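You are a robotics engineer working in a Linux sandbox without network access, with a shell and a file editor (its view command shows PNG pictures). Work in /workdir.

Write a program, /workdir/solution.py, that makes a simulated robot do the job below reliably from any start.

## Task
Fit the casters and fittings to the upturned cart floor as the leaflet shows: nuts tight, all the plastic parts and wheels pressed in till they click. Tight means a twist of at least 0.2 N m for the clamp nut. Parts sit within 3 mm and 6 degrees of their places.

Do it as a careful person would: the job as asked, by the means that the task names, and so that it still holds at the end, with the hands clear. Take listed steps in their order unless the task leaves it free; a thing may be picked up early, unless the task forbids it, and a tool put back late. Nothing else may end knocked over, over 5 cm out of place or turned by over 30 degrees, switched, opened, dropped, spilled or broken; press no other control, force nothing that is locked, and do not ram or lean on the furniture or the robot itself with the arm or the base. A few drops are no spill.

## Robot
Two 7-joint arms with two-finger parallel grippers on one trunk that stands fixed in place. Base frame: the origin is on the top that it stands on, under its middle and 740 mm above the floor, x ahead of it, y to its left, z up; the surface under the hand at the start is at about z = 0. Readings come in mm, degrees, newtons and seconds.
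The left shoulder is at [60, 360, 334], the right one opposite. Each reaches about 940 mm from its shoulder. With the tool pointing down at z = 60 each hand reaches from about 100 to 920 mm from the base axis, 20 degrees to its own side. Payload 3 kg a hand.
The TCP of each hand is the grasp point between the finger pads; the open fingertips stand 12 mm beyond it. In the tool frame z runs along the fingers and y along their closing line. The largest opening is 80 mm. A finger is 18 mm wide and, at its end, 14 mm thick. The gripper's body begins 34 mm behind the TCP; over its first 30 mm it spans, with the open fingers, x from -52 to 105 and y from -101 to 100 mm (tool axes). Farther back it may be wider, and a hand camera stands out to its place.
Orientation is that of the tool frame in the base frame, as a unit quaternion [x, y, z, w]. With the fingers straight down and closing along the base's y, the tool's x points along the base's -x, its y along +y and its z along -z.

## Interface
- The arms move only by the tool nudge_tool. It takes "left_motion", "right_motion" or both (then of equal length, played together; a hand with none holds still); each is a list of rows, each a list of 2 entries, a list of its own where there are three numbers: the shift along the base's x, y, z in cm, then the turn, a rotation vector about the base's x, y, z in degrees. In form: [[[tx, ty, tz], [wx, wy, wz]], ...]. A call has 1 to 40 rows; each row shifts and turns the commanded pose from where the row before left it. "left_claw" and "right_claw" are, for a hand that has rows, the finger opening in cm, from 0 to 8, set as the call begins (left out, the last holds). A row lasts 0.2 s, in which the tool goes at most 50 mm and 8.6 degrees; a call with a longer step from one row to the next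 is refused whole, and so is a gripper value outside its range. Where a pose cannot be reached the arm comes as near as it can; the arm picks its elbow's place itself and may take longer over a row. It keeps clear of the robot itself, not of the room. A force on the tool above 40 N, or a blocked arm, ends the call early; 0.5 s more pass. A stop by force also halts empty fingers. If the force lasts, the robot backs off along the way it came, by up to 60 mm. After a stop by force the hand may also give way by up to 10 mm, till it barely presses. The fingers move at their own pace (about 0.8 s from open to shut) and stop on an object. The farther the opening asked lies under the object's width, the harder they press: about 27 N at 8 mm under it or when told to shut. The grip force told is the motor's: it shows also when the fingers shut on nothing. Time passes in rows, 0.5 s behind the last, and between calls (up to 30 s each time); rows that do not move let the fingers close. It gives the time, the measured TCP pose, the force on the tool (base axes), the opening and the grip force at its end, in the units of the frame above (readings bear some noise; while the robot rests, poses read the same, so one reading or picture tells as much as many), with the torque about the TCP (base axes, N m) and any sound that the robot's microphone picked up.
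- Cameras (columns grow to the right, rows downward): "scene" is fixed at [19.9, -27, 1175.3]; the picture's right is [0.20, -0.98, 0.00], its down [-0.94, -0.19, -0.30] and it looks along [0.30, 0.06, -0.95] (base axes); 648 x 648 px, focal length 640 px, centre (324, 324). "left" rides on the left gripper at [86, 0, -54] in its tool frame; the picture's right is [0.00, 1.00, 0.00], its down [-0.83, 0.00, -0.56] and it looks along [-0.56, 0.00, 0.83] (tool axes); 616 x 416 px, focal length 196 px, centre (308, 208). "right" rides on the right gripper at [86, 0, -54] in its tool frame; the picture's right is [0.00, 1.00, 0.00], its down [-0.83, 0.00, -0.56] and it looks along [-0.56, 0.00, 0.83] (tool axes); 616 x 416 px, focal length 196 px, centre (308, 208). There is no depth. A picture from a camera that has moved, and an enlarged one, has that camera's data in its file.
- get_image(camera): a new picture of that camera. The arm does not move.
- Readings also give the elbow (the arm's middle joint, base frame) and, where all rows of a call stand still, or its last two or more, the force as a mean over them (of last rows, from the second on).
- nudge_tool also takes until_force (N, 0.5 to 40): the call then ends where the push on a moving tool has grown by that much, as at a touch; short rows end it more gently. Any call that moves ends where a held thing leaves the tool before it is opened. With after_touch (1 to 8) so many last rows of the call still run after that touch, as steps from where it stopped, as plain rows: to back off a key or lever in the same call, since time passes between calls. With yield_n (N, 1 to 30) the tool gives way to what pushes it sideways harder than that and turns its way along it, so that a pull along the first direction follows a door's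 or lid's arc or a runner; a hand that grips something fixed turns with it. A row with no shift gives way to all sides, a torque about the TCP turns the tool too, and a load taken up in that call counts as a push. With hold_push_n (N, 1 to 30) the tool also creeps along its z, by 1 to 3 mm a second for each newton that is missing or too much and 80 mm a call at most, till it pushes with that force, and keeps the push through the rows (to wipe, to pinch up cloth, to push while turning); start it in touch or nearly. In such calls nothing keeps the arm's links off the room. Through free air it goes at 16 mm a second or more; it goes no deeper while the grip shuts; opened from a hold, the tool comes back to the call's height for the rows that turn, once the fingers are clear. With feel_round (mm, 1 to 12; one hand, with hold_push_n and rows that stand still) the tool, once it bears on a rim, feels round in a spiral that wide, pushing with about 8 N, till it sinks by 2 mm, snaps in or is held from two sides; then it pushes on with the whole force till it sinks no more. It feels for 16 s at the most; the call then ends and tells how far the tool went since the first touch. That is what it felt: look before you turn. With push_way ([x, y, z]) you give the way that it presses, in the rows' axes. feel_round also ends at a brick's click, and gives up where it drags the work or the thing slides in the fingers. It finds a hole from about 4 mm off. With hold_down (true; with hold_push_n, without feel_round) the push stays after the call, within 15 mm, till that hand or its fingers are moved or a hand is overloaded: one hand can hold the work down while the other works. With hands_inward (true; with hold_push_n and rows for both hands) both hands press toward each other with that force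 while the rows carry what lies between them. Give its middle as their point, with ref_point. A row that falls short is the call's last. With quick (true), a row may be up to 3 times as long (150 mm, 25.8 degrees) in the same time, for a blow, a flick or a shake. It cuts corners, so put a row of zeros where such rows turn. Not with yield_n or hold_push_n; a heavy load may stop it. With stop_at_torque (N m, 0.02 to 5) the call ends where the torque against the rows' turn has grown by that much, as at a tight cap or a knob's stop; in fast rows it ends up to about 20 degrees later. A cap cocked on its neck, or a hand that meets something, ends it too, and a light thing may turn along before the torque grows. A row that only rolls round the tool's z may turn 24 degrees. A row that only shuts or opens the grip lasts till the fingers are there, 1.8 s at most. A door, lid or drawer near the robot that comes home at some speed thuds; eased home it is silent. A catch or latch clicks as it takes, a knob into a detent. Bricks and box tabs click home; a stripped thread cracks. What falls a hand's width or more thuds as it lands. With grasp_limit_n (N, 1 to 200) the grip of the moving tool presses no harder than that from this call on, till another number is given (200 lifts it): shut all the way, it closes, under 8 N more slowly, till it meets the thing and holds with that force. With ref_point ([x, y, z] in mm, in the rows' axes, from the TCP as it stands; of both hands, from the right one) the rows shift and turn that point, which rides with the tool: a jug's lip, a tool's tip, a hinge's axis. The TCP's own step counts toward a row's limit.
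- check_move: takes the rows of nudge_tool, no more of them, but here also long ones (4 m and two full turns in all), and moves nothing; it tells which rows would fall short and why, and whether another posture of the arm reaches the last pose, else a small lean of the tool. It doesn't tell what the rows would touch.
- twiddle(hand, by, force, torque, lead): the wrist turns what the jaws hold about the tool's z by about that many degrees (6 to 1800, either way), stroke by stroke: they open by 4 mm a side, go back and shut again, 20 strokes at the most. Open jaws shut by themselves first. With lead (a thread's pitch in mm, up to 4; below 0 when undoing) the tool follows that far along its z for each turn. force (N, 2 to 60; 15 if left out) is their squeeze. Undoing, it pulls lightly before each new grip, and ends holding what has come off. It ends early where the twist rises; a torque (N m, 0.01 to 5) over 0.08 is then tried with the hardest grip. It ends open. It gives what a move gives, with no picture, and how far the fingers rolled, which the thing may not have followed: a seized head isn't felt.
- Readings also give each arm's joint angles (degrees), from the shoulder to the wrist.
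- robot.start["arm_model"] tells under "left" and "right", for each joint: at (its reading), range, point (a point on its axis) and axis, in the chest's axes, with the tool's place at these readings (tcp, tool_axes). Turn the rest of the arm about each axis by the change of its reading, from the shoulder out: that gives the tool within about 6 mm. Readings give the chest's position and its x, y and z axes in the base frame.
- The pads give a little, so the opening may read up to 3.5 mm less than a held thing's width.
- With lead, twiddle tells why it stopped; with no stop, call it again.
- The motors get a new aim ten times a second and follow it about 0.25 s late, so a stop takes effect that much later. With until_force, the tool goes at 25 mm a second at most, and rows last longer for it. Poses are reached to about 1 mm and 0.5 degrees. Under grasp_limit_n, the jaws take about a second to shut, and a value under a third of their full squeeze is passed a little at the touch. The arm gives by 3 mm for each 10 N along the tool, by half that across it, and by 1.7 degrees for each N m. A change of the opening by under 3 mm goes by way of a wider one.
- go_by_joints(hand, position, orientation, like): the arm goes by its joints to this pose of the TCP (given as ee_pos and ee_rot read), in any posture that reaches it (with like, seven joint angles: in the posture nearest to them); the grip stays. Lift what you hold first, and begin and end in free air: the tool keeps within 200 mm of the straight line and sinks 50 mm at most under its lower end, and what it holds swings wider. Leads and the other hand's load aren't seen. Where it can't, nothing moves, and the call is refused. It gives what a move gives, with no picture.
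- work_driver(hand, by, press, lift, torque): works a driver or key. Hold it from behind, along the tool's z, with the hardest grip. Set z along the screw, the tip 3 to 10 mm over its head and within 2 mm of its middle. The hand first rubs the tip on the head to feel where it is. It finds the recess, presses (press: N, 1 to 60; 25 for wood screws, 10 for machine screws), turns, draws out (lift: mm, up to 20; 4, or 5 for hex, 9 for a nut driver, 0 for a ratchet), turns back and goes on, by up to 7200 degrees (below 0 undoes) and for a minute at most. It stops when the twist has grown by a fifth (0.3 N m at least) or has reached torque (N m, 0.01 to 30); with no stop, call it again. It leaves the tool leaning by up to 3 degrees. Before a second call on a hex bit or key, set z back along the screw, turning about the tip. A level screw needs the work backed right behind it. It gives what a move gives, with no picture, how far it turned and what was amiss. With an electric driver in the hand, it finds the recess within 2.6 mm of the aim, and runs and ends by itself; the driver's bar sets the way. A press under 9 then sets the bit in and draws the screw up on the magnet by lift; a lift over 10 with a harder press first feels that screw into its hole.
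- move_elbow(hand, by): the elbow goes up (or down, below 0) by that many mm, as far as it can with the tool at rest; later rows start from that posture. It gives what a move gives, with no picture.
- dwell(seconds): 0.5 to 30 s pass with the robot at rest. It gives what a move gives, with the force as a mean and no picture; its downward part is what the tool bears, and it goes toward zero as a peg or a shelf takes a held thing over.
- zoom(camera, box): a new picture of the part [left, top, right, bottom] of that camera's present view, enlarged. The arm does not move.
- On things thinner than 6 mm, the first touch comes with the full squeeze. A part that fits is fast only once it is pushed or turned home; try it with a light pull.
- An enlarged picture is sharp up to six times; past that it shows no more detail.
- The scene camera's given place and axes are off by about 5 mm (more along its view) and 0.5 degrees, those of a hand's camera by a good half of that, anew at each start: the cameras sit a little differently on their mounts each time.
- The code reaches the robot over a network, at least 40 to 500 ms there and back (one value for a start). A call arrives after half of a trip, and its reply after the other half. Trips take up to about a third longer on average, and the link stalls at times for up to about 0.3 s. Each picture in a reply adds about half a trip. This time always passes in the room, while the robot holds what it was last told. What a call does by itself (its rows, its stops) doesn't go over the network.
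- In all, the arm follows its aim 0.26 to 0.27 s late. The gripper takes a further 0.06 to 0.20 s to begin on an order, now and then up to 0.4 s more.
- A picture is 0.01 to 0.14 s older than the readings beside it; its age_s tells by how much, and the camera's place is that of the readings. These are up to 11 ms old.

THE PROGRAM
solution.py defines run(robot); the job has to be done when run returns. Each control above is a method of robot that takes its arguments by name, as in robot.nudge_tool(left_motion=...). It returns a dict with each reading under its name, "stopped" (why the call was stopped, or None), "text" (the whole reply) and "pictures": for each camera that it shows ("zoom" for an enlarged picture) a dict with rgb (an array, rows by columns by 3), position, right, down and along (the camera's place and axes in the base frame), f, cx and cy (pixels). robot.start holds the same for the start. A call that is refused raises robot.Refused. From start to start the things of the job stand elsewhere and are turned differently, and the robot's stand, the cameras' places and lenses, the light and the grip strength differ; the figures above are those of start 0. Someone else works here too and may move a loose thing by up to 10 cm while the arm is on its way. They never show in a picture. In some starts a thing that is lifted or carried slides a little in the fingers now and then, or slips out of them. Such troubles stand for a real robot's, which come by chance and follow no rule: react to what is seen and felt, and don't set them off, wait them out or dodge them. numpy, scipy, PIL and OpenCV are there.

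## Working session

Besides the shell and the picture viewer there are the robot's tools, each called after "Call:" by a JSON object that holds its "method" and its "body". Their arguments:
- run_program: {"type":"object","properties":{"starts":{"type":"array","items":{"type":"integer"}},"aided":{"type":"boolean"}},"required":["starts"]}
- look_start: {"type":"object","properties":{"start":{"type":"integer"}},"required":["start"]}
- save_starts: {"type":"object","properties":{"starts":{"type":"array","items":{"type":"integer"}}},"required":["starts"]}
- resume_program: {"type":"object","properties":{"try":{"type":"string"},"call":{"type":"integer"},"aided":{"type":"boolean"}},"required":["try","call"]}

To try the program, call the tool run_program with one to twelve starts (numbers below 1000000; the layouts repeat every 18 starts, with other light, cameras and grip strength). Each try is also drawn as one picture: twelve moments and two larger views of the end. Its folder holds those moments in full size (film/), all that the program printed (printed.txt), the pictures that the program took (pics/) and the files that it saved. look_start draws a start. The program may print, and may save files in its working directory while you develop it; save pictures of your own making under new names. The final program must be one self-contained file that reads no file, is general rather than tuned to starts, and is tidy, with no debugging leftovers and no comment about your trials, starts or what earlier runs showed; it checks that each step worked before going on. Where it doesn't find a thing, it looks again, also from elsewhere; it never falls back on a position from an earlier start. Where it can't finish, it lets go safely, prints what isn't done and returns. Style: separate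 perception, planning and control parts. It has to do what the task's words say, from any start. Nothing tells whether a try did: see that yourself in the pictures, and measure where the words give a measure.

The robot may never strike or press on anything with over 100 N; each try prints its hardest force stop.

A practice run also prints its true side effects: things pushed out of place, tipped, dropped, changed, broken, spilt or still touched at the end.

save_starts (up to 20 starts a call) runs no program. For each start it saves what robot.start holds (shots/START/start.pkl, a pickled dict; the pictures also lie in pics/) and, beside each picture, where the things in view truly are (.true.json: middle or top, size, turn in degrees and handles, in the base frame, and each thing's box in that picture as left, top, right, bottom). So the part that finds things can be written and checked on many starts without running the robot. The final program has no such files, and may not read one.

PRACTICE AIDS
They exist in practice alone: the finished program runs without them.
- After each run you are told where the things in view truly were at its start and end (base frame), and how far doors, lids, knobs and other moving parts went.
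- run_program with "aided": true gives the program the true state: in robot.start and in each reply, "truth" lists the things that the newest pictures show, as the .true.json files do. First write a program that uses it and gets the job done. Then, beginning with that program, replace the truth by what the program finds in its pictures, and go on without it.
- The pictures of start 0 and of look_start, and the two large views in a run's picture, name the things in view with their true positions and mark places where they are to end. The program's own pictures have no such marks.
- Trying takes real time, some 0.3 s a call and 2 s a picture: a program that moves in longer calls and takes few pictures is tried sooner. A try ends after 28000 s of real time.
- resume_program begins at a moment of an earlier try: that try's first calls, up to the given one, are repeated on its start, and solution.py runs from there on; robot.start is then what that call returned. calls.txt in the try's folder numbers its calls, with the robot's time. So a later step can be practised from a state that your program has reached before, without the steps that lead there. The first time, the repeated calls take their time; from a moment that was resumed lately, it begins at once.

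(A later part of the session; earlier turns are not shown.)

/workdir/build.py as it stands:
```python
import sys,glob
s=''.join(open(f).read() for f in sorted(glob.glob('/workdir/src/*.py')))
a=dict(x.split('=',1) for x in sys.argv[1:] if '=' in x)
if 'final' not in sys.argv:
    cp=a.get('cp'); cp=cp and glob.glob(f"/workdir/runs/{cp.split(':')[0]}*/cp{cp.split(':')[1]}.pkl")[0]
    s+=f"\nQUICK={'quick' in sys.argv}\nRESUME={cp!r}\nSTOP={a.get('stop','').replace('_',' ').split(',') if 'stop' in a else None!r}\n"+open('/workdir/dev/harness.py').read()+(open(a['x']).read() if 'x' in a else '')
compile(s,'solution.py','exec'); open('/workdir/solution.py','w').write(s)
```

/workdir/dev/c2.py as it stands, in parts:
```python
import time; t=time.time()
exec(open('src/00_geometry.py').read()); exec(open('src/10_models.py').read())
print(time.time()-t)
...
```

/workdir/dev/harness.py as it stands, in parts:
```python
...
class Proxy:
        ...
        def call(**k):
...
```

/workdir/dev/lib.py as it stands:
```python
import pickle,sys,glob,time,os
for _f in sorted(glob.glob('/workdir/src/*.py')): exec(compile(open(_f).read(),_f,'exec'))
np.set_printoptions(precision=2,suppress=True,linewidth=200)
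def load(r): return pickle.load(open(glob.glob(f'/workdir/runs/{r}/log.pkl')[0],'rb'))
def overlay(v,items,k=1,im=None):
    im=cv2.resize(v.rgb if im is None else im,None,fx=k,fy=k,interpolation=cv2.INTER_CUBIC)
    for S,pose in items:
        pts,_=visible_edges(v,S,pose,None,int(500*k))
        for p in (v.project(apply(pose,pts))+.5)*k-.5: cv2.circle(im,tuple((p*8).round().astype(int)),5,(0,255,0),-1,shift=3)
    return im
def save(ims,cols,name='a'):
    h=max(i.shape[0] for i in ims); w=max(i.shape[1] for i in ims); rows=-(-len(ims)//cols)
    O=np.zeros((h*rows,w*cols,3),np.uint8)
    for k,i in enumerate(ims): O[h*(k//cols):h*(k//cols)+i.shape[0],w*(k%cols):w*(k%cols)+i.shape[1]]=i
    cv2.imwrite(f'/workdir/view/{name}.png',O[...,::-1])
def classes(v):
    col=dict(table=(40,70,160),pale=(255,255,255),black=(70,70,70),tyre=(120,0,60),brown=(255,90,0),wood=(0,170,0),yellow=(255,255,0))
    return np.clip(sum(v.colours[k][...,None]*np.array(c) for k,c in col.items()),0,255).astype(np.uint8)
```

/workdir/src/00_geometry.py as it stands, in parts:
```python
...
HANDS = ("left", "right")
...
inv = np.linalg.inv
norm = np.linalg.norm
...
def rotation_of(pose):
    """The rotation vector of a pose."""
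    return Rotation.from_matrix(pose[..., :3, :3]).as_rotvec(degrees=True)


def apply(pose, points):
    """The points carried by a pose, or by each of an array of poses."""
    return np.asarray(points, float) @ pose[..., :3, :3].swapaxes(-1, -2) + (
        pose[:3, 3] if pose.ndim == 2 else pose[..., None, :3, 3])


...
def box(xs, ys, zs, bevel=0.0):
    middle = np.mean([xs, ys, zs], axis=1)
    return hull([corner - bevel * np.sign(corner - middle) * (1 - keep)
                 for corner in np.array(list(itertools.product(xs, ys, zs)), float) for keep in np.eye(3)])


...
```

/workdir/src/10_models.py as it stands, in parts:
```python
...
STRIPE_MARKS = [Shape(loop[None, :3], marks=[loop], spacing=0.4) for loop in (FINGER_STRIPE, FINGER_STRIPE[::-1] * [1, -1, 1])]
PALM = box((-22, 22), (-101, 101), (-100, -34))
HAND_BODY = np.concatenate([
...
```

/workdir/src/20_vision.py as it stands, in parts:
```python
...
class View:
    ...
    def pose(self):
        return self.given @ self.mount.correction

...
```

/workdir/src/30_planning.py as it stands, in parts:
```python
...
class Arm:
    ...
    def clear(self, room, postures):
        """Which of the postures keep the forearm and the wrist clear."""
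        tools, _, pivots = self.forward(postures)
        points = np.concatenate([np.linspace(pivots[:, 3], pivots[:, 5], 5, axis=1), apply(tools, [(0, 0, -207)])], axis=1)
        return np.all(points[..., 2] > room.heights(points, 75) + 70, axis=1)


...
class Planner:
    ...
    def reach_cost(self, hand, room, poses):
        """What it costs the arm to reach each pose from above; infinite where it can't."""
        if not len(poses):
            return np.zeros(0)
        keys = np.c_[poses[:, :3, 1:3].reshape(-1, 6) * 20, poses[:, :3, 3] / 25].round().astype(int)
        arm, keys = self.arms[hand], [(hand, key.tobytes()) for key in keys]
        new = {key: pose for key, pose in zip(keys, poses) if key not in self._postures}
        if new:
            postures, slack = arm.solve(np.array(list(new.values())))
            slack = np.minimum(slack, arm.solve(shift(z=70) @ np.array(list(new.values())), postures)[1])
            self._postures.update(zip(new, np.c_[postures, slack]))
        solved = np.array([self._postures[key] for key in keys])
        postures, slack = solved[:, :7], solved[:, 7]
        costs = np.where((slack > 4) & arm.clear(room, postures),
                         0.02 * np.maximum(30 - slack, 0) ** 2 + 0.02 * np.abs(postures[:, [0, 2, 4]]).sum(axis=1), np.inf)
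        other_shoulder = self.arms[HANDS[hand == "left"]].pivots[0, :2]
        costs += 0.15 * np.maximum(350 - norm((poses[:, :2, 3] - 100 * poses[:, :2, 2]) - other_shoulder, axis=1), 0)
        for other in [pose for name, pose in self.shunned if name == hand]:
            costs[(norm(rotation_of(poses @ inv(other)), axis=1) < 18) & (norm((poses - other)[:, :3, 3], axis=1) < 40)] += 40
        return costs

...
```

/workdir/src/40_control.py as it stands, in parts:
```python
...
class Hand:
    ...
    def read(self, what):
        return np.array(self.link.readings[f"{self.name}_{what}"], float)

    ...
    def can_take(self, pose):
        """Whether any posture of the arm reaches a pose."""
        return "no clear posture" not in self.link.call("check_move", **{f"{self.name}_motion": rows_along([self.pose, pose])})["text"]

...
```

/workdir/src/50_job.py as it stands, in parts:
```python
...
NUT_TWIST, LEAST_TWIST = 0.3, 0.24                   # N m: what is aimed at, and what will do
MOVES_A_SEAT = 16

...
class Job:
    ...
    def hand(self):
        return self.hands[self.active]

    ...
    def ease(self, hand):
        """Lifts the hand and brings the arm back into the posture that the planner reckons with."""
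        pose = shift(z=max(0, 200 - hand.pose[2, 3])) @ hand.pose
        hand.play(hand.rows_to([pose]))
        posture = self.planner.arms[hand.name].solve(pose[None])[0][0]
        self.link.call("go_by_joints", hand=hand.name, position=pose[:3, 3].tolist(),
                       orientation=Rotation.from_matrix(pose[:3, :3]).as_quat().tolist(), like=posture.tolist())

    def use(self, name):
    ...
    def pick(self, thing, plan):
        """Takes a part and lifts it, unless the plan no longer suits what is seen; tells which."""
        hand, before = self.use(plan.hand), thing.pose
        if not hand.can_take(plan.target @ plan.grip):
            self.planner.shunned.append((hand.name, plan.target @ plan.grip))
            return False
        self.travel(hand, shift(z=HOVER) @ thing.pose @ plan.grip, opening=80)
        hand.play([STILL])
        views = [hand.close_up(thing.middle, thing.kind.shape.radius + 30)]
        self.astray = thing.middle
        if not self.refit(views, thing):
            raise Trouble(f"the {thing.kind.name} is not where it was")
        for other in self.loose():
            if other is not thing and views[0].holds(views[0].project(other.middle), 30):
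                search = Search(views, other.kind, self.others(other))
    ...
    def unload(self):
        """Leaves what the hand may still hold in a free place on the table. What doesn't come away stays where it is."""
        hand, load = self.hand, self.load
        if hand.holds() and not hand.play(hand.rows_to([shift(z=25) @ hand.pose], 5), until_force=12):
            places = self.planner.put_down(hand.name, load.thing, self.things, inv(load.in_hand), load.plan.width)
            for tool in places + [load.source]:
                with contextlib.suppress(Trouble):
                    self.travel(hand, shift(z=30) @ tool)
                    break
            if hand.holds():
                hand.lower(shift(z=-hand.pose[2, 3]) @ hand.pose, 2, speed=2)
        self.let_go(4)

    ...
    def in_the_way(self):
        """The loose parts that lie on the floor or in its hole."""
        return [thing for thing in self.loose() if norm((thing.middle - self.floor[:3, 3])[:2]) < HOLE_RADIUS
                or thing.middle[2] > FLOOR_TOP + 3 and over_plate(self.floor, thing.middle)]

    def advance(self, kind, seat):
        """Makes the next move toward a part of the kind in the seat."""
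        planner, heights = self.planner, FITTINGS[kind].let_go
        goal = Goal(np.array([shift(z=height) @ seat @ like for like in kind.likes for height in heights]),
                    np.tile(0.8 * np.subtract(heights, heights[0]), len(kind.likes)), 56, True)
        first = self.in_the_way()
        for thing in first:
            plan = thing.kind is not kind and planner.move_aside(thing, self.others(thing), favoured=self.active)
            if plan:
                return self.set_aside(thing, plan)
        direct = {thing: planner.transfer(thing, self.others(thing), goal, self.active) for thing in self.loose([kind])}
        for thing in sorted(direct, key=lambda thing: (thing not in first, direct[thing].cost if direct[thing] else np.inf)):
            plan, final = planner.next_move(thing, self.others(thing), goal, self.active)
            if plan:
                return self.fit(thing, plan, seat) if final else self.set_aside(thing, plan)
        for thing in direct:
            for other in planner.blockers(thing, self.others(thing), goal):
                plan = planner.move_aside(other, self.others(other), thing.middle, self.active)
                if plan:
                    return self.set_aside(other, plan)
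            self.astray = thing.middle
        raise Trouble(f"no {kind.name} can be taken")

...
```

View /workdir/view/a.png

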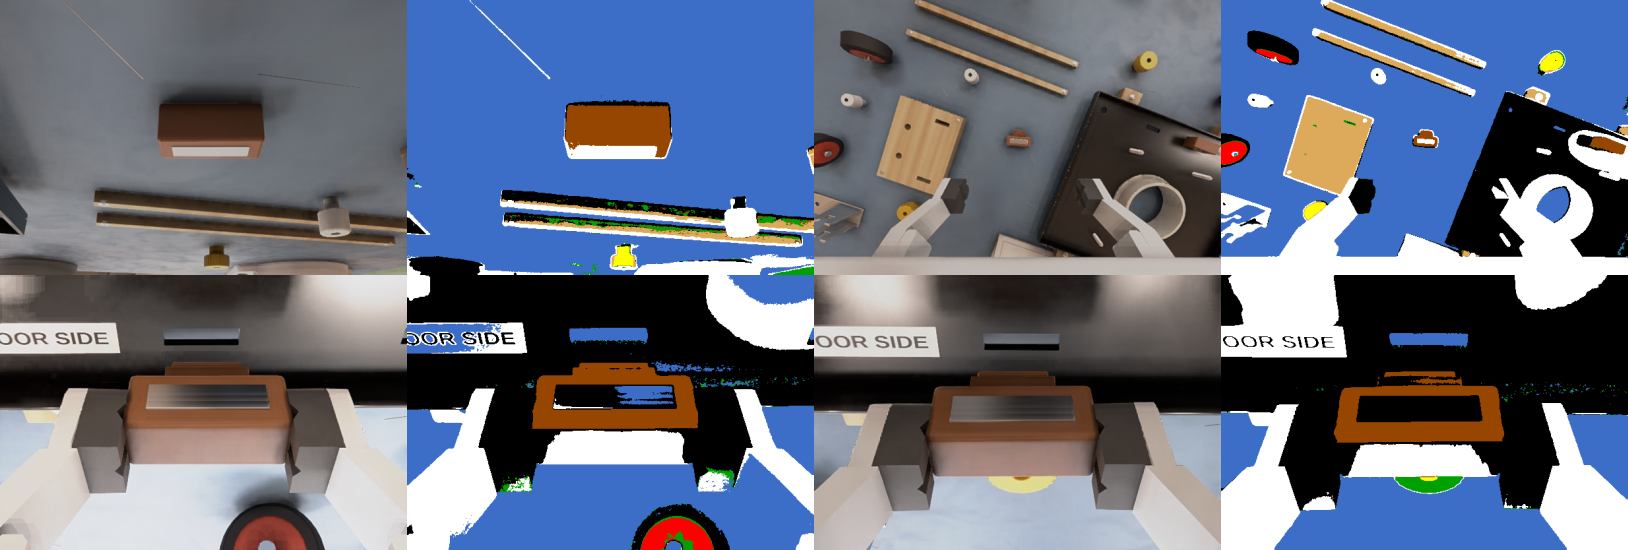

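```bash
cd /workdir && python - <<'E'
p='src/30_planning.py'; s=open(p).read()
s=s.replace('''        other_shoulder = self.arms[HANDS[hand == "left"]].pivots[0, :2]
        costs += 0.15 * np.maximum(350 - norm((poses[:, :2, 3] - 100 * poses[:, :2, 2]) - other_shoulder, axis=1), 0)
        for other in [pose for name, pose in self.shunned if name == hand]:
            costs[(norm(rotation_of(poses @ inv(other)), axis=1) < 18) & (norm((poses - other)[:, :3, 3], axis=1) < 40)] += 40
''','''        to_other_arm = norm(poses[:, :2, 3] - 100 * poses[:, :2, 2] - self.arms[HANDS[hand == "left"]].pivots[0, :2], axis=1)
        costs += np.where(to_other_arm > 220, 0.15 * np.maximum(350 - to_other_arm, 0), np.inf)
        for other in [pose for name, pose in self.shunned if name == hand]:
            costs[(norm(rotation_of(poses @ inv(other)), axis=1) < 18) & (norm((poses - other)[:, :2, 3], axis=1) < 40)] += 40
''')
open(p,'w').write(s)
p='src/50_job.py'; s=open(p).read()
s=s.replace('''        first = self.in_the_way()
''','''        first, self.astray = self.in_the_way(), None
''')
open(p,'w').write(s)
E
W=300 ./K 022_start9 100 215 | grep -v -E '= near|find_parts' | head -70
```

```text
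[101 t189] r 7 [ 0.69 -0.17 -13.17] {uf: 6} (457.6,66.4,34.7 y45.0 p-0.1) F [-0.1, -0.2, 0.4] M [-0.07, 0.03, -0.02] w 3.9 TOUCH 7 ( {heard: snap}
[103 t192] CP door catch [308.9 132.09 7. ]
[103 t192] > fit door catch@[ 374.4 -186.5 12.4]L0,<right c12 w38 p6.0,6.0 o0 to(308.9,132.1,32.9 y-179.9 p0.0)>,(308.9,132.1,7.0 y90.1 p180.0)
[122 t213] ! fit TROUBLE the fingers didnt get hold of the door catch
[122 t213] PRINT Trying again: the fingers didnt get hold of the door catch.
[122 t213] > recover door catch,(308.9,132.1,7.0 y90.1 p180.0)
[123 t217] r 6 [ 0. 0. 84.] {uf: 15} (374.6,-185.8,108.9 y88.5 p-0.1) F [-0.3, -0.4, -0.5] M [0.02, -0.03, -0.01] w 50.6 
[123 t217] > take_stock [],[[ 374.37 -186.52 0. ]]
[123 t217] > look_at [ 374.37 -186.52 0. ],230,230
[127 t221] CP door catch [308.9 132.09 7. ]
[127 t221] > set_aside door catch@[ 99.4 -238.2 12.3]L0,<right c31 w38 p6.0,6.0 o0 to(433.7,-135.7,19.5 y-45.0 p50.0)>
[132 t233] CP door catch [308.9 132.09 7. ]
[132 t233] > set_aside door catch@[ 99.2 -238.8 12.3]L0,<right c31 w38 p6.0,6.0 o0 to(434.5,-136.5,20.5 y-45.0 p50.0)>
[138 t237] check right right hand would fall short: row 2 (row 2: the arm would meet the robots body; short by 27.0 mm and 0.0 degrees; no clear posture reaches the last pose from here; it does with the tool turned by [-5.0, -8.0, 11.0] degrees about the base axes)
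[138 t237] CP door catch [308.9 132.09 7. ]
[138 t237] > set_aside door catch@[ 99.1 -238.7 12.3]L0,<left c42 w38 p6.0,6.0 o0 to(433.5,-134.0,20.1 y180.0 p-30.0)>
[141 t247] check left left hand would fall short: row 1 (row 1: the arm would meet the robots body; short by 331.0 mm and 46.0 degrees; another posture of the arm reaches the last pose)
[147 t259] check left left hand would fall short: row 2 (row 2: the arm would meet the robots body; short by 60.0 mm and 0.0 degrees; another posture of the arm reaches the last pose)
[147 t259] CP door catch [308.9 132.09 7. ]
[147 t259] > set_aside door catch@[ 99.1 -238.4 12.3]L0,<left c54 w38 p6.0,6.0 o0 to(431.2,-134.8,27.4 y-135.0 p60.0)>
[149 t259] check left left hand would fall short: row 10, 11, 12, 13, 14, 15, 16, 17, 18, 19, 20, 21, 22, 23, 24, 25 (row 10: the arm would meet the robots body; short by 1.0 mm and 5.0 degrees; another posture of the arm reaches the last pose)
[150 t259] check left left hand would fall short: row 11, 12, 13, 14, 15, 16, 17, 18, 19, 20, 21, 22, 23, 24, 25 (row 11: the arm would meet the robots body; short by 1.0 mm and 4.0 degrees; another posture of the arm reaches the last pose)
[151 t259] check left left hand would fall short: row 10, 11, 12, 13, 14, 15, 16, 17, 18, 19, 20, 21, 22, 23, 24, 25 (row 10: the arm would meet the robots body; short by 1.0 mm and 5.0 degrees; another posture of the arm reaches the last pose)
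[152 t259] check left left hand would fall short: row 11, 12, 13, 14, 15, 16, 17, 18, 19, 20, 21, 22, 23, 24, 25 (row 11: the arm would meet the robots body; short by 1.0 mm and 4.0 degrees; another posture of the arm reaches the last pose)
[153 t259] check left left hand would fall short: row 10, 11, 12, 13, 14, 15, 16, 17, 18, 19, 20, 21, 22, 23, 24, 25 (row 10: the arm would meet the robots body; short by 1.0 mm and 5.0 degrees; another posture of the arm reaches the last pose)
[153 t259] > ease left
[154 t263] l 3 [ 0. 0. 121.1] (100.0,-234.9,196.0 y-119.6 p-29.9) F [-1.1, -0.1, 0.2] M [-0.01, 0.01, 0.03] w 79.7 left hand out of reach, approached as far as the arm can: row 3 (row 3: the arm would meet the other arm; short by 4.0 mm and 0.0 degrees) 
[155 t263] REFUSED go_by_joints it found no way there; nothing moved
[155 t263] ! ease TROUBLE go_by_joints was refused: it found no way there; nothing moved
[155 t263] ! set_aside TROUBLE go_by_joints was refused: it found no way there; nothing moved
[155 t263] PRINT Trying again: go_by_joints was refused: it found no way there; nothing moved.
[155 t263] > recover door catch,(308.9,132.1,7.0 y90.1 p180.0)
[155 t263] > take_stock [],[[ 99.05 -238.74 0. ]]
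[155 t263] > look_at [ 99.05 -238.74 0. ],230,230
[162 t282] CP door catch [308.9 132.09 7. ]
[162 t282] > set_aside door catch@[ 99.1 -238.6 12.3]L0,<left c57 w38 p6.0,6.0 o0 to(431.2,-134.8,27.4 y-135.0 p60.0)>
[165 t292] check left left hand would fall short: row 1 (row 1: joint 2, 4 at its end (1 is at the shoulder); short by 653.0 mm and 124.0 degrees; another posture of the arm reaches the last pose)
[183 t326] = in_hand door catch q0.78 [ 0.68 0. 0.2 0.01 0.09 -0.02]
[185 t330] l 8 [ 0.2 0.3 -7.94] {uf: 2} (430.7,-135.9,27.3 y-135.0 p59.7) F [-0.2, 0.3, 0.4] M [-0.01, -0.01, 0.0] w 37.5 TOUCH 8 ( 
[187 t334] CP door catch [308.9 132.09 7. ]
[187 t334] > fit door catch@[ 432. -134. 12.4]L0,<right c9 w38 p6.0,6.0 o0 to(308.9,132.1,32.9 y0.1 p0.0)>,(308.9,132.1,7.0 y90.1 p180.0)
[192 t346] check right right hand would fall short: row 1 (row 1: the arm would meet the robots body; short by 560.0 mm and 35.0 degrees; another posture of the arm reaches the last pose)
[206 t365] > insert (308.9,132.1,7.0 y90.1 p180.0)
[212 t370] = in_hand door catch q0.59 [-0.75 -0.11 0.1 0.02 -0.51 -0.05]
```

```bash
cd /workdir && python - <<'E'
p='src/30_planning.py'; s=open(p).read()
s=s.replace('''        to_other_arm = norm(poses[:, :2, 3] - 100 * poses[:, :2, 2] - self.arms[HANDS[hand == "left"]].pivots[0, :2], axis=1)
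        costs += np.where(to_other_arm > 220, 0.15 * np.maximum(350 - to_other_arm, 0), np.inf)
''','''        to_other_arm = norm(apply(poses, [WRIST])[:, 0, :2] - self.arms[HANDS[hand == "left"]].pivots[0, :2], axis=1)
        costs += np.where(to_other_arm > 220, 0.15 * np.maximum(350 - to_other_arm, 0), np.inf)
''')
s=s.replace("apply(tools, [(0, 0, -207)])","apply(tools, [WRIST])")
open(p,'w').write(s)
p='src/10_models.py'; s=open(p).read()
s=s.replace('''PALM = box(''','''WRIST = (0, 0, -207)
PALM = box(''')
open(p,'w').write(s)
p='src/50_job.py'; s=open(p).read()
s=s.replace('''        self.link.call("go_by_joints", hand=hand.name, position=pose[:3, 3].tolist(),
                       orientation=Rotation.from_matrix(pose[:3, :3]).as_quat().tolist(), like=posture.tolist())
''','''        with contextlib.suppress(Trouble):
            self.link.call("go_by_joints", hand=hand.name, position=pose[:3, 3].tolist(),
                           orientation=Rotation.from_matrix(pose[:3, :3]).as_quat().tolist(), like=posture.tolist())
''')
s=s.replace('''        if not hand.can_take(plan.target @ plan.grip):
            self.planner.shunned.append((hand.name, plan.target @ plan.grip))
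            return False
''','''        for pose in (thing.pose @ plan.grip, plan.target @ plan.grip):
            if not hand.can_take(pose):
                self.planner.shunned.append((hand.name, pose))
                return False
''')
s=s.replace("MOVES_A_SEAT = 16","MOVES_A_SEAT = 24")
open(p,'w').write(s)
E
python build.py quick; export OMP_NUM_THREADS=1 OPENBLAS_NUM_THREADS=1; (python dev/c6.py 0 1 2 3 4 5 6 7 8 > /tmp/c6a.txt 2>&1 &) ; (python dev/c6.py 9 10 11 12 13 14 15 16 17 > /tmp/c6b.txt 2>&1 &) ; sleep 150; cat /tmp/c6a.txt /tmp/c6b.txt
```

```text
0 9 rail 79 77 | ring 80 /7 | fork 69 67 64 64 | wheel 73 69 67 63 /12 | nut 78 74 73 72 | catch 59 53 | bush 69 64 /23 60s
1 9 rail 74 74 | ring 72 /6 | fork 71 65 51 50 | wheel 60 57 48?113@170,-268 47 /8 | nut 55?5@479,-430 54?5@284,-98 49?5@205,-197 48 | catch 42?5@572,-343 40?7@658,-179 | bush 48 43?7@499,-359 /12 62s
9 9 rail 77 73 | ring 79 | fork 75 62 61 57 | wheel 69 67 65 63 /7 | nut 80 73 65 64 | catch 63 52 /32 | bush 78 66L3 /14 64s
10 9 rail 73 70 | ring 79 /9 | fork 63 60 56 54 | wheel 63 62 61 61 /26 | nut 70 65 63 54 | catch 54 51 | bush 72 64L3 /11 58s
```

Call:
{"method": "run_program", "body": {"starts": [0,3,5,9,14,16]}}

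```text
start 0: the program ran to its end; ended at 1285 s after 722 calls; force stops 0; side effects: none; picture: runs/023_start0/film.png
truly, at the start (base frame, mm): axle rail middle [386.0, 425.0, 7.0], turned -96.0 degrees; axle rail middle [462.0, 415.0, 7.0], turned -90.0 degrees; caster fork middle [579.0, 365.0, 20.0], turned -117.0 degrees; caster fork middle [265.0, 374.0, 20.0], turned 16.0 degrees; caster fork middle [250.0, 519.0, 20.0], turned -102.0 degrees; canister ring middle [455.0, -104.0, 14.0], turned -89.0 degrees; door catch middle [209.0, -161.0, 13.0], turned -153.0 degrees; door catch middle [646.0, -309.0, 13.0], turned 1.0 degrees; pivot bush middle [209.0, 26.0, 12.0], turned 132.0 degrees; pivot bush middle [185.0, -229.0, 12.0], turned 146.0 degrees; clamp nut middle [541.0, -73.0, 11.0], turned -65.0 degrees; clamp nut middle [396.0, -337.0, 11.0], turned 36.0 degrees; clamp nut middle [541.0, -183.0, 11.0], turned 154.0 degrees; small wheel middle [173.0, 98.0, 25.0], turned 17.0 degrees; small wheel middle [132.0, -69.0, 25.0], turned 86.0 degrees; small wheel middle [339.0, -168.0, 25.0], turned 100.0 degrees
truly, at the end (base frame, mm): axle rail middle [353.0, 95.0, 24.0], turned 90.0 degrees; axle rail middle [502.0, 96.0, 24.0], turned -90.0 degrees; caster fork middle [352.0, 9.0, 39.0], turned 180.0 degrees; caster fork middle [503.0, 181.0, 39.0], turned 0.0 degrees; caster fork middle [352.0, 182.0, 39.0], turned 0.0 degrees; caster fork middle [502.0, 9.0, 39.0], turned 180.0 degrees; canister ring middle [427.0, 96.0, 23.0], turned -105.0 degrees; door catch middle [309.0, 60.0, 20.0], turned 90.0 degrees; door catch middle [309.0, 132.0, 20.0], turned -90.0 degrees; pivot bush middle [309.0, 216.0, 19.0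], turned 55.0 degrees; pivot bush middle [309.0, -24.0, 19.0], turned 132.0 degrees; clamp nut middle [352.0, 41.0, 39.0], turned 54.0 degrees; clamp nut middle [502.0, 41.0, 39.0], turned -53.0 degrees; clamp nut middle [502.0, 151.0, 39.0], turned 60.0 degrees; clamp nut middle [352.0, 151.0, 39.0], turned -102.0 degrees; small wheel middle [352.0, 206.0, 51.0], turned 0.0 degrees
Trying again: the left hand finds no way.
All parts are fitted.
fitted 19 calls 722 sim 1285 real 4162

start 3: the program ran to its end; ended at 1057 s after 475 calls; force stops 0; side effects: none; picture: runs/023_start3/film.png
truly, at the start (base frame, mm): axle rail middle [400.0, 418.0, 7.0], turned -91.0 degrees; axle rail middle [272.0, 623.0, 7.0], turned -168.0 degrees; caster fork middle [182.0, 366.0, 20.0], turned 168.0 degrees; caster fork middle [231.0, 241.0, 20.0], turned -65.0 degrees; caster fork middle [256.0, 367.0, 20.0], turned -20.0 degrees; caster fork middle [521.0, 453.0, 20.0], turned 57.0 degrees; canister ring middle [433.0, -113.0, 14.0], turned -68.0 degrees; door catch middle [571.0, -198.0, 13.0], turned 2.0 degrees; door catch middle [656.0, -196.0, 13.0], turned -114.0 degrees; pivot bush middle [510.0, -254.0, 20.0], turned 78.0 degrees; pivot bush middle [189.0, -209.0, 9.0], turned 58.0 degrees; clamp nut middle [72.0, -63.0, 11.0], turned -176.0 degrees; clamp nut middle [219.0, 22.0, 11.0], turned 180.0 degrees; clamp nut middle [197.0, -150.0, 11.0], turned -11.0 degrees; clamp nut middle [313.0, -355.0, 11.0], turned 109.0 degrees; small wheel middle [241.0, 107.0, 25.0], turned -39.0 degrees
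truly, at the end (base frame, mm): axle rail middle [400.0, 418.0, 7.0], turned -91.0 degrees; axle rail middle [272.0, 623.0, 7.0], turned -168.0 degrees; caster fork middle [182.0, 366.0, 20.0], turned 168.0 degrees; caster fork middle [231.0, 241.0, 20.0], turned -65.0 degrees; caster fork middle [256.0, 367.0, 20.0], turned -20.0 degrees; caster fork middle [521.0, 453.0, 20.0], turned 57.0 degrees; canister ring middle [427.0, 96.0, 23.0], turned -83.0 degrees; door catch middle [309.0, 132.0, 20.0], turned 91.0 degrees; door catch middle [309.0, 60.0, 20.0], turned 90.0 degrees; pivot bush middle [510.0, -254.0, 19.0], turned 75.0 degrees; pivot bush middle [189.0, -209.0, 9.0], turned 58.0 degrees; clamp nut middle [72.0, -63.0, 11.0], turned -176.0 degrees; clamp nut middle [219.0, 22.0, 11.0], turned 180.0 degrees; clamp nut middle [197.0, -150.0, 11.0], turned -11.0 degrees; clamp nut middle [313.0, -355.0, 11.0], turned 109.0 degrees; small wheel middle [241.0, 107.0, 25.0], turned -39.0 degrees
anged by as much as was asked; the commanded pose now lies on the row's line, as far along as the tool got.
Trying again: the right hand didn't get there: stopped in row 1 (right hand): the force on the tool changed by as much as was asked; the commanded pose now lies on the row's line, as far along as the tool got.
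Trying again: the right hand didn't get there: stopped in row 1 (right hand): the force on the tool changed by as much as was asked; the commanded pose now lies on the row's line, as far along as the tool got.
Trying again: the right hand didn't get there: stopped in row 1 (right hand): the force on the tool changed by as much as was asked; the commanded pose now lies on the row's line, as far along as the tool got.
Trying again: the right hand didn't get there: stopped in row 1 (right hand): the force on the tool changed by as much as was asked; the commanded pose now lies on the row's line, as far along as the tool got.
Trying again: the right hand didn't get there: stopped in row 1 (right hand): the force on the tool changed by as much as was asked; the commanded pose now lies on the row's line, as far along as the tool got.
Trying again: the right hand didn't get there: stopped in row 1 (right hand): the force on the tool changed by as much as was asked; the commanded pose now lies on the row's line, as far along as the tool got.
Trying again: the right hand didn't get there: stopped in row 1 (right hand): the force on the tool changed by as much as was asked; the commanded pose now lies on the row's line, as far along as the tool got.
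Trying again: the right hand didn't get there: stopped in row 1 (right hand): the force on the tool changed by as much as was asked; the commanded pose now lies on the row's line, as far along as the tool got.
Trying again: the right hand didn't get there: stopped in row 1 (right hand): the force on the tool changed by as much as was asked; the commanded pose now lies on the row's line, as far along as the tool got.
Trying again: the right hand didn't get there: stopped in row 1 (right hand): the force on the tool changed by as much as was asked; the commanded pose now lies on the row's line, as far along as the tool got.
Trying again: the right hand didn't get there: stopped in row 1 (right hand): the force on the tool changed by as much as was asked; the commanded pose now lies on the row's line, as far along as the tool got.
EXC Trouble("a pivot bush can't be fitted")
fitted 3 calls 475 sim 1056 real 4000

start 5: the program ran to its end; ended at 1569 s after 756 calls; force stops 0; side effects: none; picture: runs/023_start5/film.png
truly, at the start (base frame, mm): axle rail middle [399.0, 354.0, 7.0], turned -92.0 degrees; axle rail middle [461.0, 358.0, 7.0], turned -90.0 degrees; caster fork middle [304.0, 218.0, 20.0], turned -38.0 degrees; caster fork middle [268.0, 346.0, 20.0], turned -164.0 degrees; caster fork middle [567.0, 372.0, 20.0], turned 49.0 degrees; caster fork middle [305.0, 462.0, 20.0], turned -99.0 degrees; canister ring middle [462.0, -171.0, 14.0], turned -36.0 degrees; door catch middle [245.0, -350.0, 13.0], turned -83.0 degrees; door catch middle [363.0, -467.0, 13.0], turned 53.0 degrees; pivot bush middle [400.0, -411.0, 12.0], turned 102.0 degrees; pivot bush middle [328.0, -109.0, 12.0], turned -24.0 degrees; clamp nut middle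 [164.0, 71.0, 11.0], turned 126.0 degrees; clamp nut middle [455.0, -448.0, 11.0], turned -113.0 degrees; clamp nut middle [177.0, -129.0, 11.0], turned -46.0 degrees; small wheel middle [240.0, 36.0, 25.0], turned 8.0 degrees; small wheel middle [140.0, -43.0, 25.0], turned 163.0 degrees
truly, at the end (base frame, mm): axle rail middle [499.0, 45.0, 36.0], turned -90.0 degrees; axle rail middle [536.0, 125.0, 37.0], turned -95.0 degrees; caster fork middle [239.0, 203.0, 20.0], turned -16.0 degrees; caster fork middle [268.0, 346.0, 20.0], turned -164.0 degrees; caster fork middle [567.0, 372.0, 20.0], turned 49.0 degrees; caster fork middle [305.0, 462.0, 20.0], turned -99.0 degrees; canister ring middle [427.0, 46.0, 23.0], turned -20.0 degrees; door catch middle [309.0, 10.0, 20.0], turned -90.0 degrees; door catch middle [309.0, 82.0, 20.0], turned 90.0 degrees; pivot bush middle [309.0, -74.0, 19.0], turned 162.0 degrees; pivot bush middle [309.0, 166.0, 19.0], turned -144.0 degrees; clamp nut middle [164.0, 71.0, 11.0], turned 126.0 degrees; clamp nut middle [455.0, -448.0, 11.0], turned -113.0 degrees; clamp nut middle [152.0, -432.0, 11.0], turned 146.0 degrees; clamp nut middle [177.0, -129.0, 11.0], turned -46.0 degrees; small wheel middle [240.0, 36.0, 25.0], turned 8.0 degrees
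Trying again: the right hand didn't get there: stopped in row 1 (right hand): the held thing left the tool; the commanded pose is now the measured one.
Trying again: the fingers met something on the way down to the axle rail.
Trying again: the fingers met something on the way down to the axle rail.
Trying again: the axle rail doesn't go into its seat.
Trying again: the axle rail doesn't go into its seat.
Trying again: the axle rail doesn't go into its seat.
Trying again: the axle rail doesn't go into its seat.
Trying again: the axle rail is not home in its seat.
Trying again: the fingers met something on the way down to the axle rail.
Trying again: the fingers met something on the way down to the axle rail.
Trying again: the axle rail is not where it was.
EXC Trouble("a axle rail can't be fitted")
fitted 5 calls 756 sim 1569 real 4450

start 9: the simulator could not run this start; take another

start 14: the simulator could not run this start; take another

start 16: the simulator could not run this start; take another
```

```bash
cat /tmp/c6a.txt /tmp/c6b.txt
```

```text
0 9 rail 79 77 | ring 80 /7 | fork 69 67 64 64 | wheel 73 69 67 63 /12 | nut 78 74 73 72 | catch 59 53 | bush 69 64 /23 60s
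1 9 rail 74 74 | ring 72 /6 | fork 71 65 51 50 | wheel 60 57 48?113@170,-268 47 /8 | nut 55?5@479,-430 54?5@284,-98 49?5@205,-197 48 | catch 42?5@572,-343 40?7@658,-179 | bush 48 43?7@499,-359 /12 62s
2 9 rail 74 70 | ring 79 /9 | fork 63 59 59 59 | wheel 68 66 65 62 /11 | nut 73 72 60 58 | catch 63 59 | bush 83 77 /20 61s
3 9 rail 71 65 | ring 78 /11 | fork 61 61 59 57 | wheel 65 62 61 59 /13 | nut 65 63 62 59 | catch 58 41 | bush 74 58L2 /12 3362s
4 9 rail 76 76 | ring 76 /9 | fork 65 63 61 56 | wheel 67 60 59 58 /10 | nut 74 57 54 51 | catch 55 53 | bush 83 72 /13 141s
5 9 rail 78 73 | ring 79 /8 | fork 64 62 61 60 | wheel 69 65 63 61 /7 | nut 74 66 66 66 | catch 63 61 /35 | bush 82 78 /15 75s
6 9 rail 71 66 | ring 80 /7 | fork 60 57 55 54 | wheel 67 66 63 26?384@728,-266 /8 | nut 76 76 68 59 | catch 65 64 /9 | bush 83 80 /28 72s
7 9 rail 77 74 | ring 80 /9 | fork 65 64 62 62 | wheel 66 64 64 60 /9 | nut 71 69 62 59 | catch 61 55 | bush 86 60 /8 114s
8 9 rail 78 71 | ring 77 /9 | fork 59 59 57 55 | wheel 64 63 63 61 /10 | nut 71 68 66 56 | catch 56L2 53 | bush 78 69 /29 77s
9 9 rail 77 73 | ring 79 | fork 75 62 61 57 | wheel 69 67 65 63 /7 | nut 80 73 65 64 | catch 63 52 /32 | bush 78 66L3 /14 64s
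10 9 rail 73 70 | ring 79 /9 | fork 63 60 56 54 | wheel 63 62 61 61 /26 | nut 70 65 63 54 | catch 54 51 | bush 72 64L3 /11 58s
11 9 rail 75 72 | ring 77 /5 | fork 66 63 61 60 | wheel 63 63 62 61 /8 | nut 68 65 53 50 | catch 55 51 /14 | bush 66 62 /15 59s
12 9 rail 73?14@463,132 72 | ring 78 /11 | fork 68 63 62 57 | wheel 74 68 66 65 /5 | nut 70 70 64 64 | catch 65 62 /20 | bush 78 70 /15 3349s
13 9 rail 73 73 | ring 78 /6 | fork 68 59 58 57 | wheel 65 63 63 61 /11 | nut 69 65 63 55 | catch 60 59 /29 | bush 78 66L3 /15 149s
14 9 rail 76 73 | ring 79 /7 | fork 71 63 62 59 | wheel 67 66 65 59 /9 | nut 70 65 61 42 | catch 57L2 53 /31 | bush 82 79 /9 77s
15 9 rail 73 64 | ring 75 /9 | fork 65 62 62 62 | wheel 70 66 65 65 /10 | nut 85 75 71 60 | catch 58 55L2 /19 | bush 84 71 /19 76s
16 9 rail 75 70 | ring 78 /8 | fork 63 62 62 62 | wheel 63 62 61 61 /6 | nut 68 67 67 59 | catch 57 54 | bush 84 82 /12 113s
17 9 rail 77 73 | ring 78 /11 | fork 62 59 58 57 | wheel 71 69 63 59 /9 | nut 77 68 66 66 | catch 59 57L2 /10 | bush 86 72L2 /18 79s
```

```bash
cd /workdir && free -m; nproc; W=260 ./K 023_start3 150 250 | grep -v -E '= near|find_parts' | head -50; ls runs | tail -5
```

```text
               total        used        free      shared  buff/cache   available
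Mem:            3984         364        3434          13         406        3619
Swap:              0           0           0
2
[155 t474] = in_hand door catch q0.75 [-0.7 0.04 0.33 0.02 0.02 -0.05]
[163 t488] r 8 [ 0.47 -0.54 -15.07] {uf: 6} (309.6,60.7,40.0 y179.5 p-0.1) F [-0.4, -0.2, 0.7] M [0.03, 0.01, 0.04] w 37.3 TOUCH 6 ( 
[164 t491] r 2 [0. 0. 0.] {hold_push_n: 5, feel_round: 3} (309.1,59.9,32.7 y179.5 p-0.1) F [0.4, -0.1, 0.1] M [0.0, 0.01, 0.01] w 37.3 stopped in row 2 (right hand): it sank and bears again, or is held from two sides; the commanded pose is now the measured one
[166 t496] CP pivot bush [309.39 216.12 7. ]
[166 t496] > fit pivot bush@[ 510.1 -253.8 19.9]L0,<right c20 w18 p6.0,6.0 o0 to(308.1,216.9,43.3 y-30.1 p10.0)>,(309.4,216.1,7.0 y-0.1 p180.0)
[168 t496] check right right hand would fall short: row 1 (row 1: joint 7 at its end (1 is at the shoulder); short by 18.0 mm and 16.0 degrees; another posture of the arm reaches the last pose)
[178 t522] r 1 [ 0. 0. 30.] {uf: 12} (508.4,-254.1,41.0 y14.9 p9.9) F [-1.6, -2.9, 3.0] M [-0.13, -0.03, -0.07] w 16.5 TOUCH 1 ( 
[178 t522] ! fit TROUBLE the right hand didnt get there: stopped in row 1 (right hand): the force on the tool changed by as much as was asked; the commanded pose now lies on the rows line, as far along as the tool got
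[178 t522] PRINT Trying again: the right hand didnt get there: stopped in row 1 (right hand): the force on the tool changed by as much as was asked; the commanded pose now lies on the rows line, as far along as the tool got.
[178 t522] > recover pivot bush,(309.4,216.1,7.0 y-0.1 p180.0)
[178 t522] > unload 
[179 t524] r 5 [ 0. 0. 25.] {uf: 12} (508.7,-253.9,41.5 y14.9 p9.8) F [0.5, -0.4, 1.1] M [-0.04, 0.0, -0.06] w 16.5 TOUCH 3 ( 
[182 t530] r 2 [ 0. 0. 23.] {uf: 15} (508.2,-253.7,109.6 y14.9 p10.0) F [0.8, -0.3, -1.4] M [0.04, 0.01, 0.01] w 24.7 
[182 t530] > take_stock [],[[ 510.3 -253.63 0. ]]
[182 t530] > look_at [ 510.3 -253.63 0. ],230,230
[186 t534] > look_at [ 632.09 -370.3 24.9 ],170,66.15
[190 t541] CP pivot bush [309.39 216.12 7. ]
[190 t541] > fit pivot bush@[ 510.2 -253.9 19.9]L0,<right c20 w18 p6.0,6.0 o0 to(308.1,216.9,43.3 y-30.1 p10.0)>,(309.4,216.1,7.0 y-0.1 p180.0)
[204 t566] r 1 [ 0. 0. 30.] {uf: 12} (508.1,-254.3,39.7 y14.9 p10.1) F [-1.1, -0.8, 1.0] M [-0.03, 0.0, -0.04] w 16.8 TOUCH 1 ( 
[204 t566] ! fit TROUBLE the right hand didnt get there: stopped in row 1 (right hand): the force on the tool changed by as much as was asked; the commanded pose now lies on the rows line, as far along as the tool got
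[204 t566] PRINT Trying again: the right hand didnt get there: stopped in row 1 (right hand): the force on the tool changed by as much as was asked; the commanded pose now lies on the rows line, as far along as the tool got.
[204 t566] > recover pivot bush,(309.4,216.1,7.0 y-0.1 p180.0)
[204 t566] > unload 
[205 t567] r 5 [ 0. 0. 25.] {uf: 12} (507.8,-254.4,41.6 y14.9 p10.1) F [-2.9, -1.5, 3.9] M [0.01, 0.05, -0.02] w 16.8 TOUCH 3 ( 
[208 t574] r 2 [ 0. 0. 24.8] {uf: 15} (508.2,-254.5,110.1 y14.9 p10.1) F [0.1, 0.3, -0.7] M [0.0, -0.02, -0.01] w 24.7 
[208 t574] > take_stock [],[[ 509.22 -253.93 0. ]]
[208 t574] > look_at [ 509.22 -253.93 0. ],230,230
[212 t578] > look_at [ 626.87 -371.11 24.9 ],170,66.15
[216 t586] CP pivot bush [309.39 216.12 7. ]
[216 t586] > fit pivot bush@[ 510. -254.4 19.9]L0,<right c20 w18 p6.0,6.0 o0 to(308.1,216.9,43.3 y-30.1 p10.0)>,(309.4,216.1,7.0 y-0.1 p180.0)
[230 t615] r 1 [ 0. 0. 30.] {uf: 12} (507.8,-254.6,40.2 y15.1 p10.1) F [-3.7, 0.1, 4.4] M [-0.01, 0.03, 0.0] w 16.7 TOUCH 1 ( 
[230 t615] ! fit TROUBLE the right hand didnt get there: stopped in row 1 (right hand): the force on the tool changed by as much as was asked; the commanded pose now lies on the rows line, as far along as the tool got
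[230 t615] PRINT Trying again: the right hand didnt get there: stopped in row 1 (right hand): the force on the tool changed by as much as was asked; the commanded pose now lies on the rows line, as far along as the tool got.
[230 t615] > recover pivot bush,(309.4,216.1,7.0 y-0.1 p180.0)
[230 t615] > unload 
[231 t616] r 5 [ 0. 0. 25.] {uf: 12} (508.3,-254.4,41.5 y15.1 p10.1) F [-2.2, 0.3, 2.4] M [0.02, -0.01, -0.02] w 16.7 TOUCH 3 ( 
[234 t623] r 2 [ 0. 0. 24.5] {uf: 15} (508.5,-254.8,109.6 y15.1 p10.1) F [0.9, 0.0, -0.1] M [-0.03, -0.01, 0.01] w 24.4 
[234 t623] > take_stock [],[[ 509.77 -254.06 0. ]]
[234 t623] > look_at [ 509.77 -254.06 0. ],230,230
[238 t627] > look_at [ 627.36 -370.48 24.9 ],170,66.15
[242 t635] CP pivot bush [309.39 216.12 7. ]
[242 t635] > fit pivot bush@[ 510. -253.8 19.9]L0,<right c20 w18 p6.0,6.0 o0 to(308.1,216.9,43.3 y-30.1 p10.0)>,(309.4,216.1,7.0 y-0.1 p180.0)
023_start14
023_start16
023_start3
023_start5
023_start9
```

```bash
cd /workdir && W=230 ./K 023_start5 195 420 | grep -v -E '= near|find_parts' | head -90
```

```text
[196 t496] = in_hand pivot bush q0.76 [-0.13 -0.17 -0.18 0.02 0.2 -0.01]
[204 t509] r 5 [ 0.49 -1. -8.11] {uf: 6} (307.6,-75.0,43.3 y-134.9 p-10.0) F [-0.6, -0.3, 0.1] M [0.02, -0.04, 0.0] w 15.9 
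[206 t513] > press pivot bush,(308.9,-73.8,7.0 y-0.1 p180.0)
[211 t520] r 10 [ 0.35 0.49 -18.4 ] {uf: 3} (309.0,-73.3,43.6 y-134.8 p0.4) F [0.2, 0.2, 0.6] M [-0.02, -0.04, 0.02] w 0.2 TOUCH 10 {heard: snap}
[212 t521] CP axle rail [502.2 45.78 17. ]
[212 t521] > fit axle rail@[461.1 358.3 6.9]L0,<right c31 w40 p3.5,3.5 o0 to(502.1,5.8,41.4 y89.9 p0.0)>,(502.2,45.8,17.0 y89.9 p180.0)
[228 t545] > insert (502.2,45.8,17.0 y89.9 p180.0)
[232 t549] r 1 [ 1.92 -1.52 -21.3 ] (499.8,7.4,87.6 y90.2 p-0.2) F [-1.1, -0.8, -1.1] M [0.02, -0.01, -0.03] w 0.0 stopped in row 1 (right hand): the held thing left the tool; the commanded pose is now the measured one 
[232 t549] ! insert TROUBLE the right hand didnt get there: stopped in row 1 (right hand): the held thing left the tool; the commanded pose is now the measured one
[232 t549] ! fit TROUBLE the right hand didnt get there: stopped in row 1 (right hand): the held thing left the tool; the commanded pose is now the measured one
[232 t549] PRINT Trying again: the right hand didnt get there: stopped in row 1 (right hand): the held thing left the tool; the commanded pose is now the measured one.
[232 t549] > recover axle rail,(502.2,45.8,17.0 y89.9 p180.0)
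[232 t549] > unload 
[234 t553] > press axle rail,(502.2,45.8,17.0 y89.9 p180.0)
[240 t560] r 14 [ 0.3 0.08 -27.3 ] {uf: 3} (502.7,45.3,54.0 y89.8 p-0.1) F [-0.2, 0.5, 2.0] M [-0.01, 0.0, -0.01] w 16.2 TOUCH 8 ( 
[241 t563] r 23 [ -0.5 0.48 -22.8 ] {uf: 10} (502.9,44.9,51.5 y89.8 p-0.1) F [-0.3, 0.2, 0.6] M [0.02, 0.02, 0.01] w 16.1 TOUCH 11 
[242 t565] ! press TROUBLE the axle rail is not home in its seat
[243 t566] r 2 [ 0. 0. 20.9] {uf: 15} (501.9,46.9,109.9 y89.8 p0.1) F [-0.4, 0.1, 0.1] M [-0.02, 0.0, -0.03] w 16.2 
[243 t566] > take_stock [],[[499.7 47.44 0. ]]
[243 t566] > look_at [499.7 47.44 0. ],230,230
[247 t570] CP axle rail [502.2 45.78 17. ]
[247 t570] > set_aside axle rail@[523.1 126.7 23.9]L0,<right c28 w2 p6.0,6.0 o0 to(593.9,-425.3,18.5 y45.0 p-20.0)>
[258 t592] r 4 [ 0.19 0.34 -17.2 ] {uf: 4} (502.4,133.1,51.3 y69.6 p-20.2) F [0.1, -0.2, 2.6] M [-0.01, -0.01, 0.03] w 14.5 TOUCH 2 ( 
[258 t592] ! set_aside TROUBLE the fingers met something on the way down to the axle rail
[258 t592] PRINT Trying again: the fingers met something on the way down to the axle rail.
[258 t592] > recover axle rail,(502.2,45.8,17.0 y89.9 p180.0)
[259 t595] r 4 [ 0. 0. 58.7] {uf: 15} (501.9,132.3,110.1 y69.5 p-20.2) F [0.3, -0.2, 0.5] M [-0.03, 0.0, -0.02] w 14.6 
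[259 t595] > take_stock [],[[523.06 126.7 0. ]]
[259 t595] > look_at [523.06 126.7 0. ],230,230
[263 t599] CP axle rail [502.2 45.78 17. ]
[263 t599] > fit axle rail@[518.8 116.6 23.9]L0,<right c30 w2 p6.0,3.5 o0 to(483.1,5.8,34.9 y89.9 p0.0)>,(502.2,45.8,17.0 y89.9 p180.0)
[269 t610] CP axle rail [502.2 45.78 17. ]
[269 t610] > set_aside axle rail@[519.1 123.3 23.9]L0,<right c26 w2 p6.0,6.0 o0 to(565.5,-453.7,16.4 y45.0 p0.0)>
[275 t620] CP axle rail [502.2 45.78 17. ]
[275 t620] > set_aside axle rail@[525.6 128. 23.9]L0,<right c36 w2 p3.5,6.0 o0 to(562.6,-456.5,16.4 y45.0 p0.0)>
[284 t634] r 8 [ -0.83 0.22 -39.8 ] {uf: 4} (485.8,94.5,66.7 y69.5 p-0.1) F [-0.8, 1.2, 3.1] M [0.02, 0.0, 0.01] w 5.5 TOUCH 8 ( 
[284 t634] ! set_aside TROUBLE the fingers met something on the way down to the axle rail
[284 t634] PRINT Trying again: the fingers met something on the way down to the axle rail.
[284 t634] > recover axle rail,(502.2,45.8,17.0 y89.9 p180.0)
[285 t636] r 3 [ 0. 0. 43.3] {uf: 15} (484.4,92.3,109.9 y69.4 p-0.1) F [-0.3, -0.5, -0.1] M [-0.02, 0.02, 0.0] w 5.5 
[285 t636] > take_stock [],[[525.61 128.01 0. ]]
[285 t636] > look_at [525.61 128.01 0. ],230,230
[291 t641] CP axle rail [502.2 45.78 17. ]
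[291 t641] > fit axle rail@[519.6 113.8 23.9]L0,<left c35 w2 p6.0,3.5 o0 to(483.1,5.8,36.4 y-90.1 p0.0)>,(502.2,45.8,17.0 y89.9 p180.0)
[300 t662] CP axle rail [502.2 45.78 17. ]
[300 t662] > fit axle rail@[399.7 353.7 6.9]L0,<right c30 w40 p6.0,3.5 o0 to(502.1,5.8,41.4 y89.9 p0.0)>,(502.2,45.8,17.0 y89.9 p180.0)
[320 t698] > insert (502.2,45.8,17.0 y89.9 p180.0)
[327 t704] = in_hand axle rail q0.83 [-0.05 -0.03 -0.05 0.01 -0.05 0.08]
[334 t714] r 8 [ -0.26 -0.26 -14.02] {uf: 3} (503.1,5.2,53.8 y90.0 p-0.2) F [0.7, -0.9, -0.4] M [0.04, 0.05, 0.01] w 39.8 TOUCH 4 ( 
[335 t716] r 8 [0. 0. 0.] {hold_push_n: 4, yield_n: 1} (502.8,5.3,51.6 y90.2 p0.0) F [-0.7, -0.2, 1.8] M [0.19, 0.05, 0.07] w 39.8 
[336 t726] r 2 [0. 0. 0.] {hold_push_n: 5, feel_round: 3} (501.2,3.7,50.2 y88.1 p0.4) F [1.6, 0.4, -1.2] M [0.03, -0.03, -0.01] w 39.8 stopped in row 2 (right hand): it sank and bears again, or is held from two sides; the commande
[341 t729] = in_hand axle rail q0.81 [ 0.24 0.2 -7.82 -0. -10.76 -0.27]
[345 t739] r 8 [ -0.54 0.08 -14.24] {uf: 3} (502.7,6.9,54.8 y90.0 p10.8) F [0.3, -0.9, 0.7] M [0.04, 0.09, 0.03] w 39.5 TOUCH 3 ( 
[346 t741] r 8 [0. 0. 0.] {hold_push_n: 4, yield_n: 1} (502.5,6.9,54.4 y90.0 p11.0) F [-0.3, -0.5, 0.0] M [0.11, 0.05, 0.0] w 39.5 
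[347 t751] r 2 [0. 0. 0.] {hold_push_n: 5, feel_round: 3} (501.2,4.6,51.6 y90.6 p9.7) F [-0.2, 1.4, 0.2] M [0.09, 0.11, 0.04] w 39.5 stopped in row 2 (right hand): it sank and bears again, or is held from two sides; the commanded 
[352 t754] = in_hand axle rail q0.67 [ 0.26 -0.01 -0.04 0.01 -0.27 -0.07]
[359 t763] r 8 [ 0.19 0.27 -14.74] {uf: 3} (501.4,7.8,56.6 y89.6 p10.9) F [0.4, -0.2, -0.7] M [-0.13, 0.03, 0.03] w 39.5 TOUCH 2 ( 
[360 t765] r 8 [0. 0. 0.] {hold_push_n: 4, yield_n: 1} (500.6,8.3,56.6 y89.5 p10.9) F [-1.7, -0.4, 2.5] M [-0.16, 0.02, 0.01] w 39.5 
[361 t777] r 2 [0. 0. 0.] {hold_push_n: 5, feel_round: 3} (500.9,4.5,51.4 y89.0 p8.4) F [1.3, -0.3, -0.3] M [-0.01, 0.02, -0.03] w 39.5 stopped in row 2 (right hand): it sank and bears again, or is held from two sides; the command
[366 t780] = in_hand axle rail q0.71 [ 0.56 -0.02 -0.59 -0.01 -0.51 0.04]
[374 t790] r 8 [ 0.71 0.28 -15.19] {uf: 3} (502.5,8.6,57.1 y89.4 p11.7) F [0.2, -0.1, -0.3] M [-0.01, 0.01, -0.01] w 39.5 TOUCH 2 ( 
[375 t792] r 8 [0. 0. 0.] {hold_push_n: 4, yield_n: 1} (501.5,8.9,56.0 y89.6 p11.7) F [-0.4, -0.6, 2.2] M [-0.01, 0.07, -0.01] w 39.5 
[376 t801] r 2 [0. 0. 0.] {hold_push_n: 5, feel_round: 3} (503.1,5.5,53.7 y90.8 p10.6) F [-0.6, -0.8, 0.9] M [0.05, 0.11, -0.07] w 39.5 stopped in row 2 (right hand): it sank and bears again, or is held from two sides; the command
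[377 t802] ! insert TROUBLE the axle rail doesnt go into its seat
[377 t802] ! fit TROUBLE the axle rail doesnt go into its seat
[377 t802] PRINT Trying again: the axle rail doesnt go into its seat.
[377 t802] > recover axle rail,(502.2,45.8,17.0 y89.9 p180.0)
[377 t802] > unload 
[382 t810] r 24 [ 0. 0. -46.4] {uf: 2} (401.0,304.3,28.7 y89.7 p11.5) F [-0.2, 0.4, -3.1] M [-0.07, 0.01, 0.0] w 39.5 TOUCH 12 
[385 t816] r 3 [ 0. 0. 37.] {uf: 15} (400.6,305.7,109.9 y89.8 p11.4) F [-0.3, 0.4, 0.5] M [-0.01, -0.01, 0.0] w 47.7 
[385 t816] > take_stock [],[[401.01 342.31 0. ]]
[385 t816] > look_at [401.01 342.31 0. ],230,230
[389 t823] > look_at [568.21 371.95 19.9 ],170,92.06
[394 t847] CP axle rail [502.2 45.78 17. ]
[394 t847] > fit axle rail@[401.2 341.1 6.9]L0,<right c26 w40 p6.0,3.5 o0 to(502.1,5.8,41.4 y89.9 p0.0)>,(502.2,45.8,17.0 y89.9 p180.0)
[413 t877] > insert (502.2,45.8,17.0 y89.9 p180.0)
[419 t882] = in_hand axle rail q0.84 [-0.21 -0.05 -0.37 0.01 -0.6 0.14]
```

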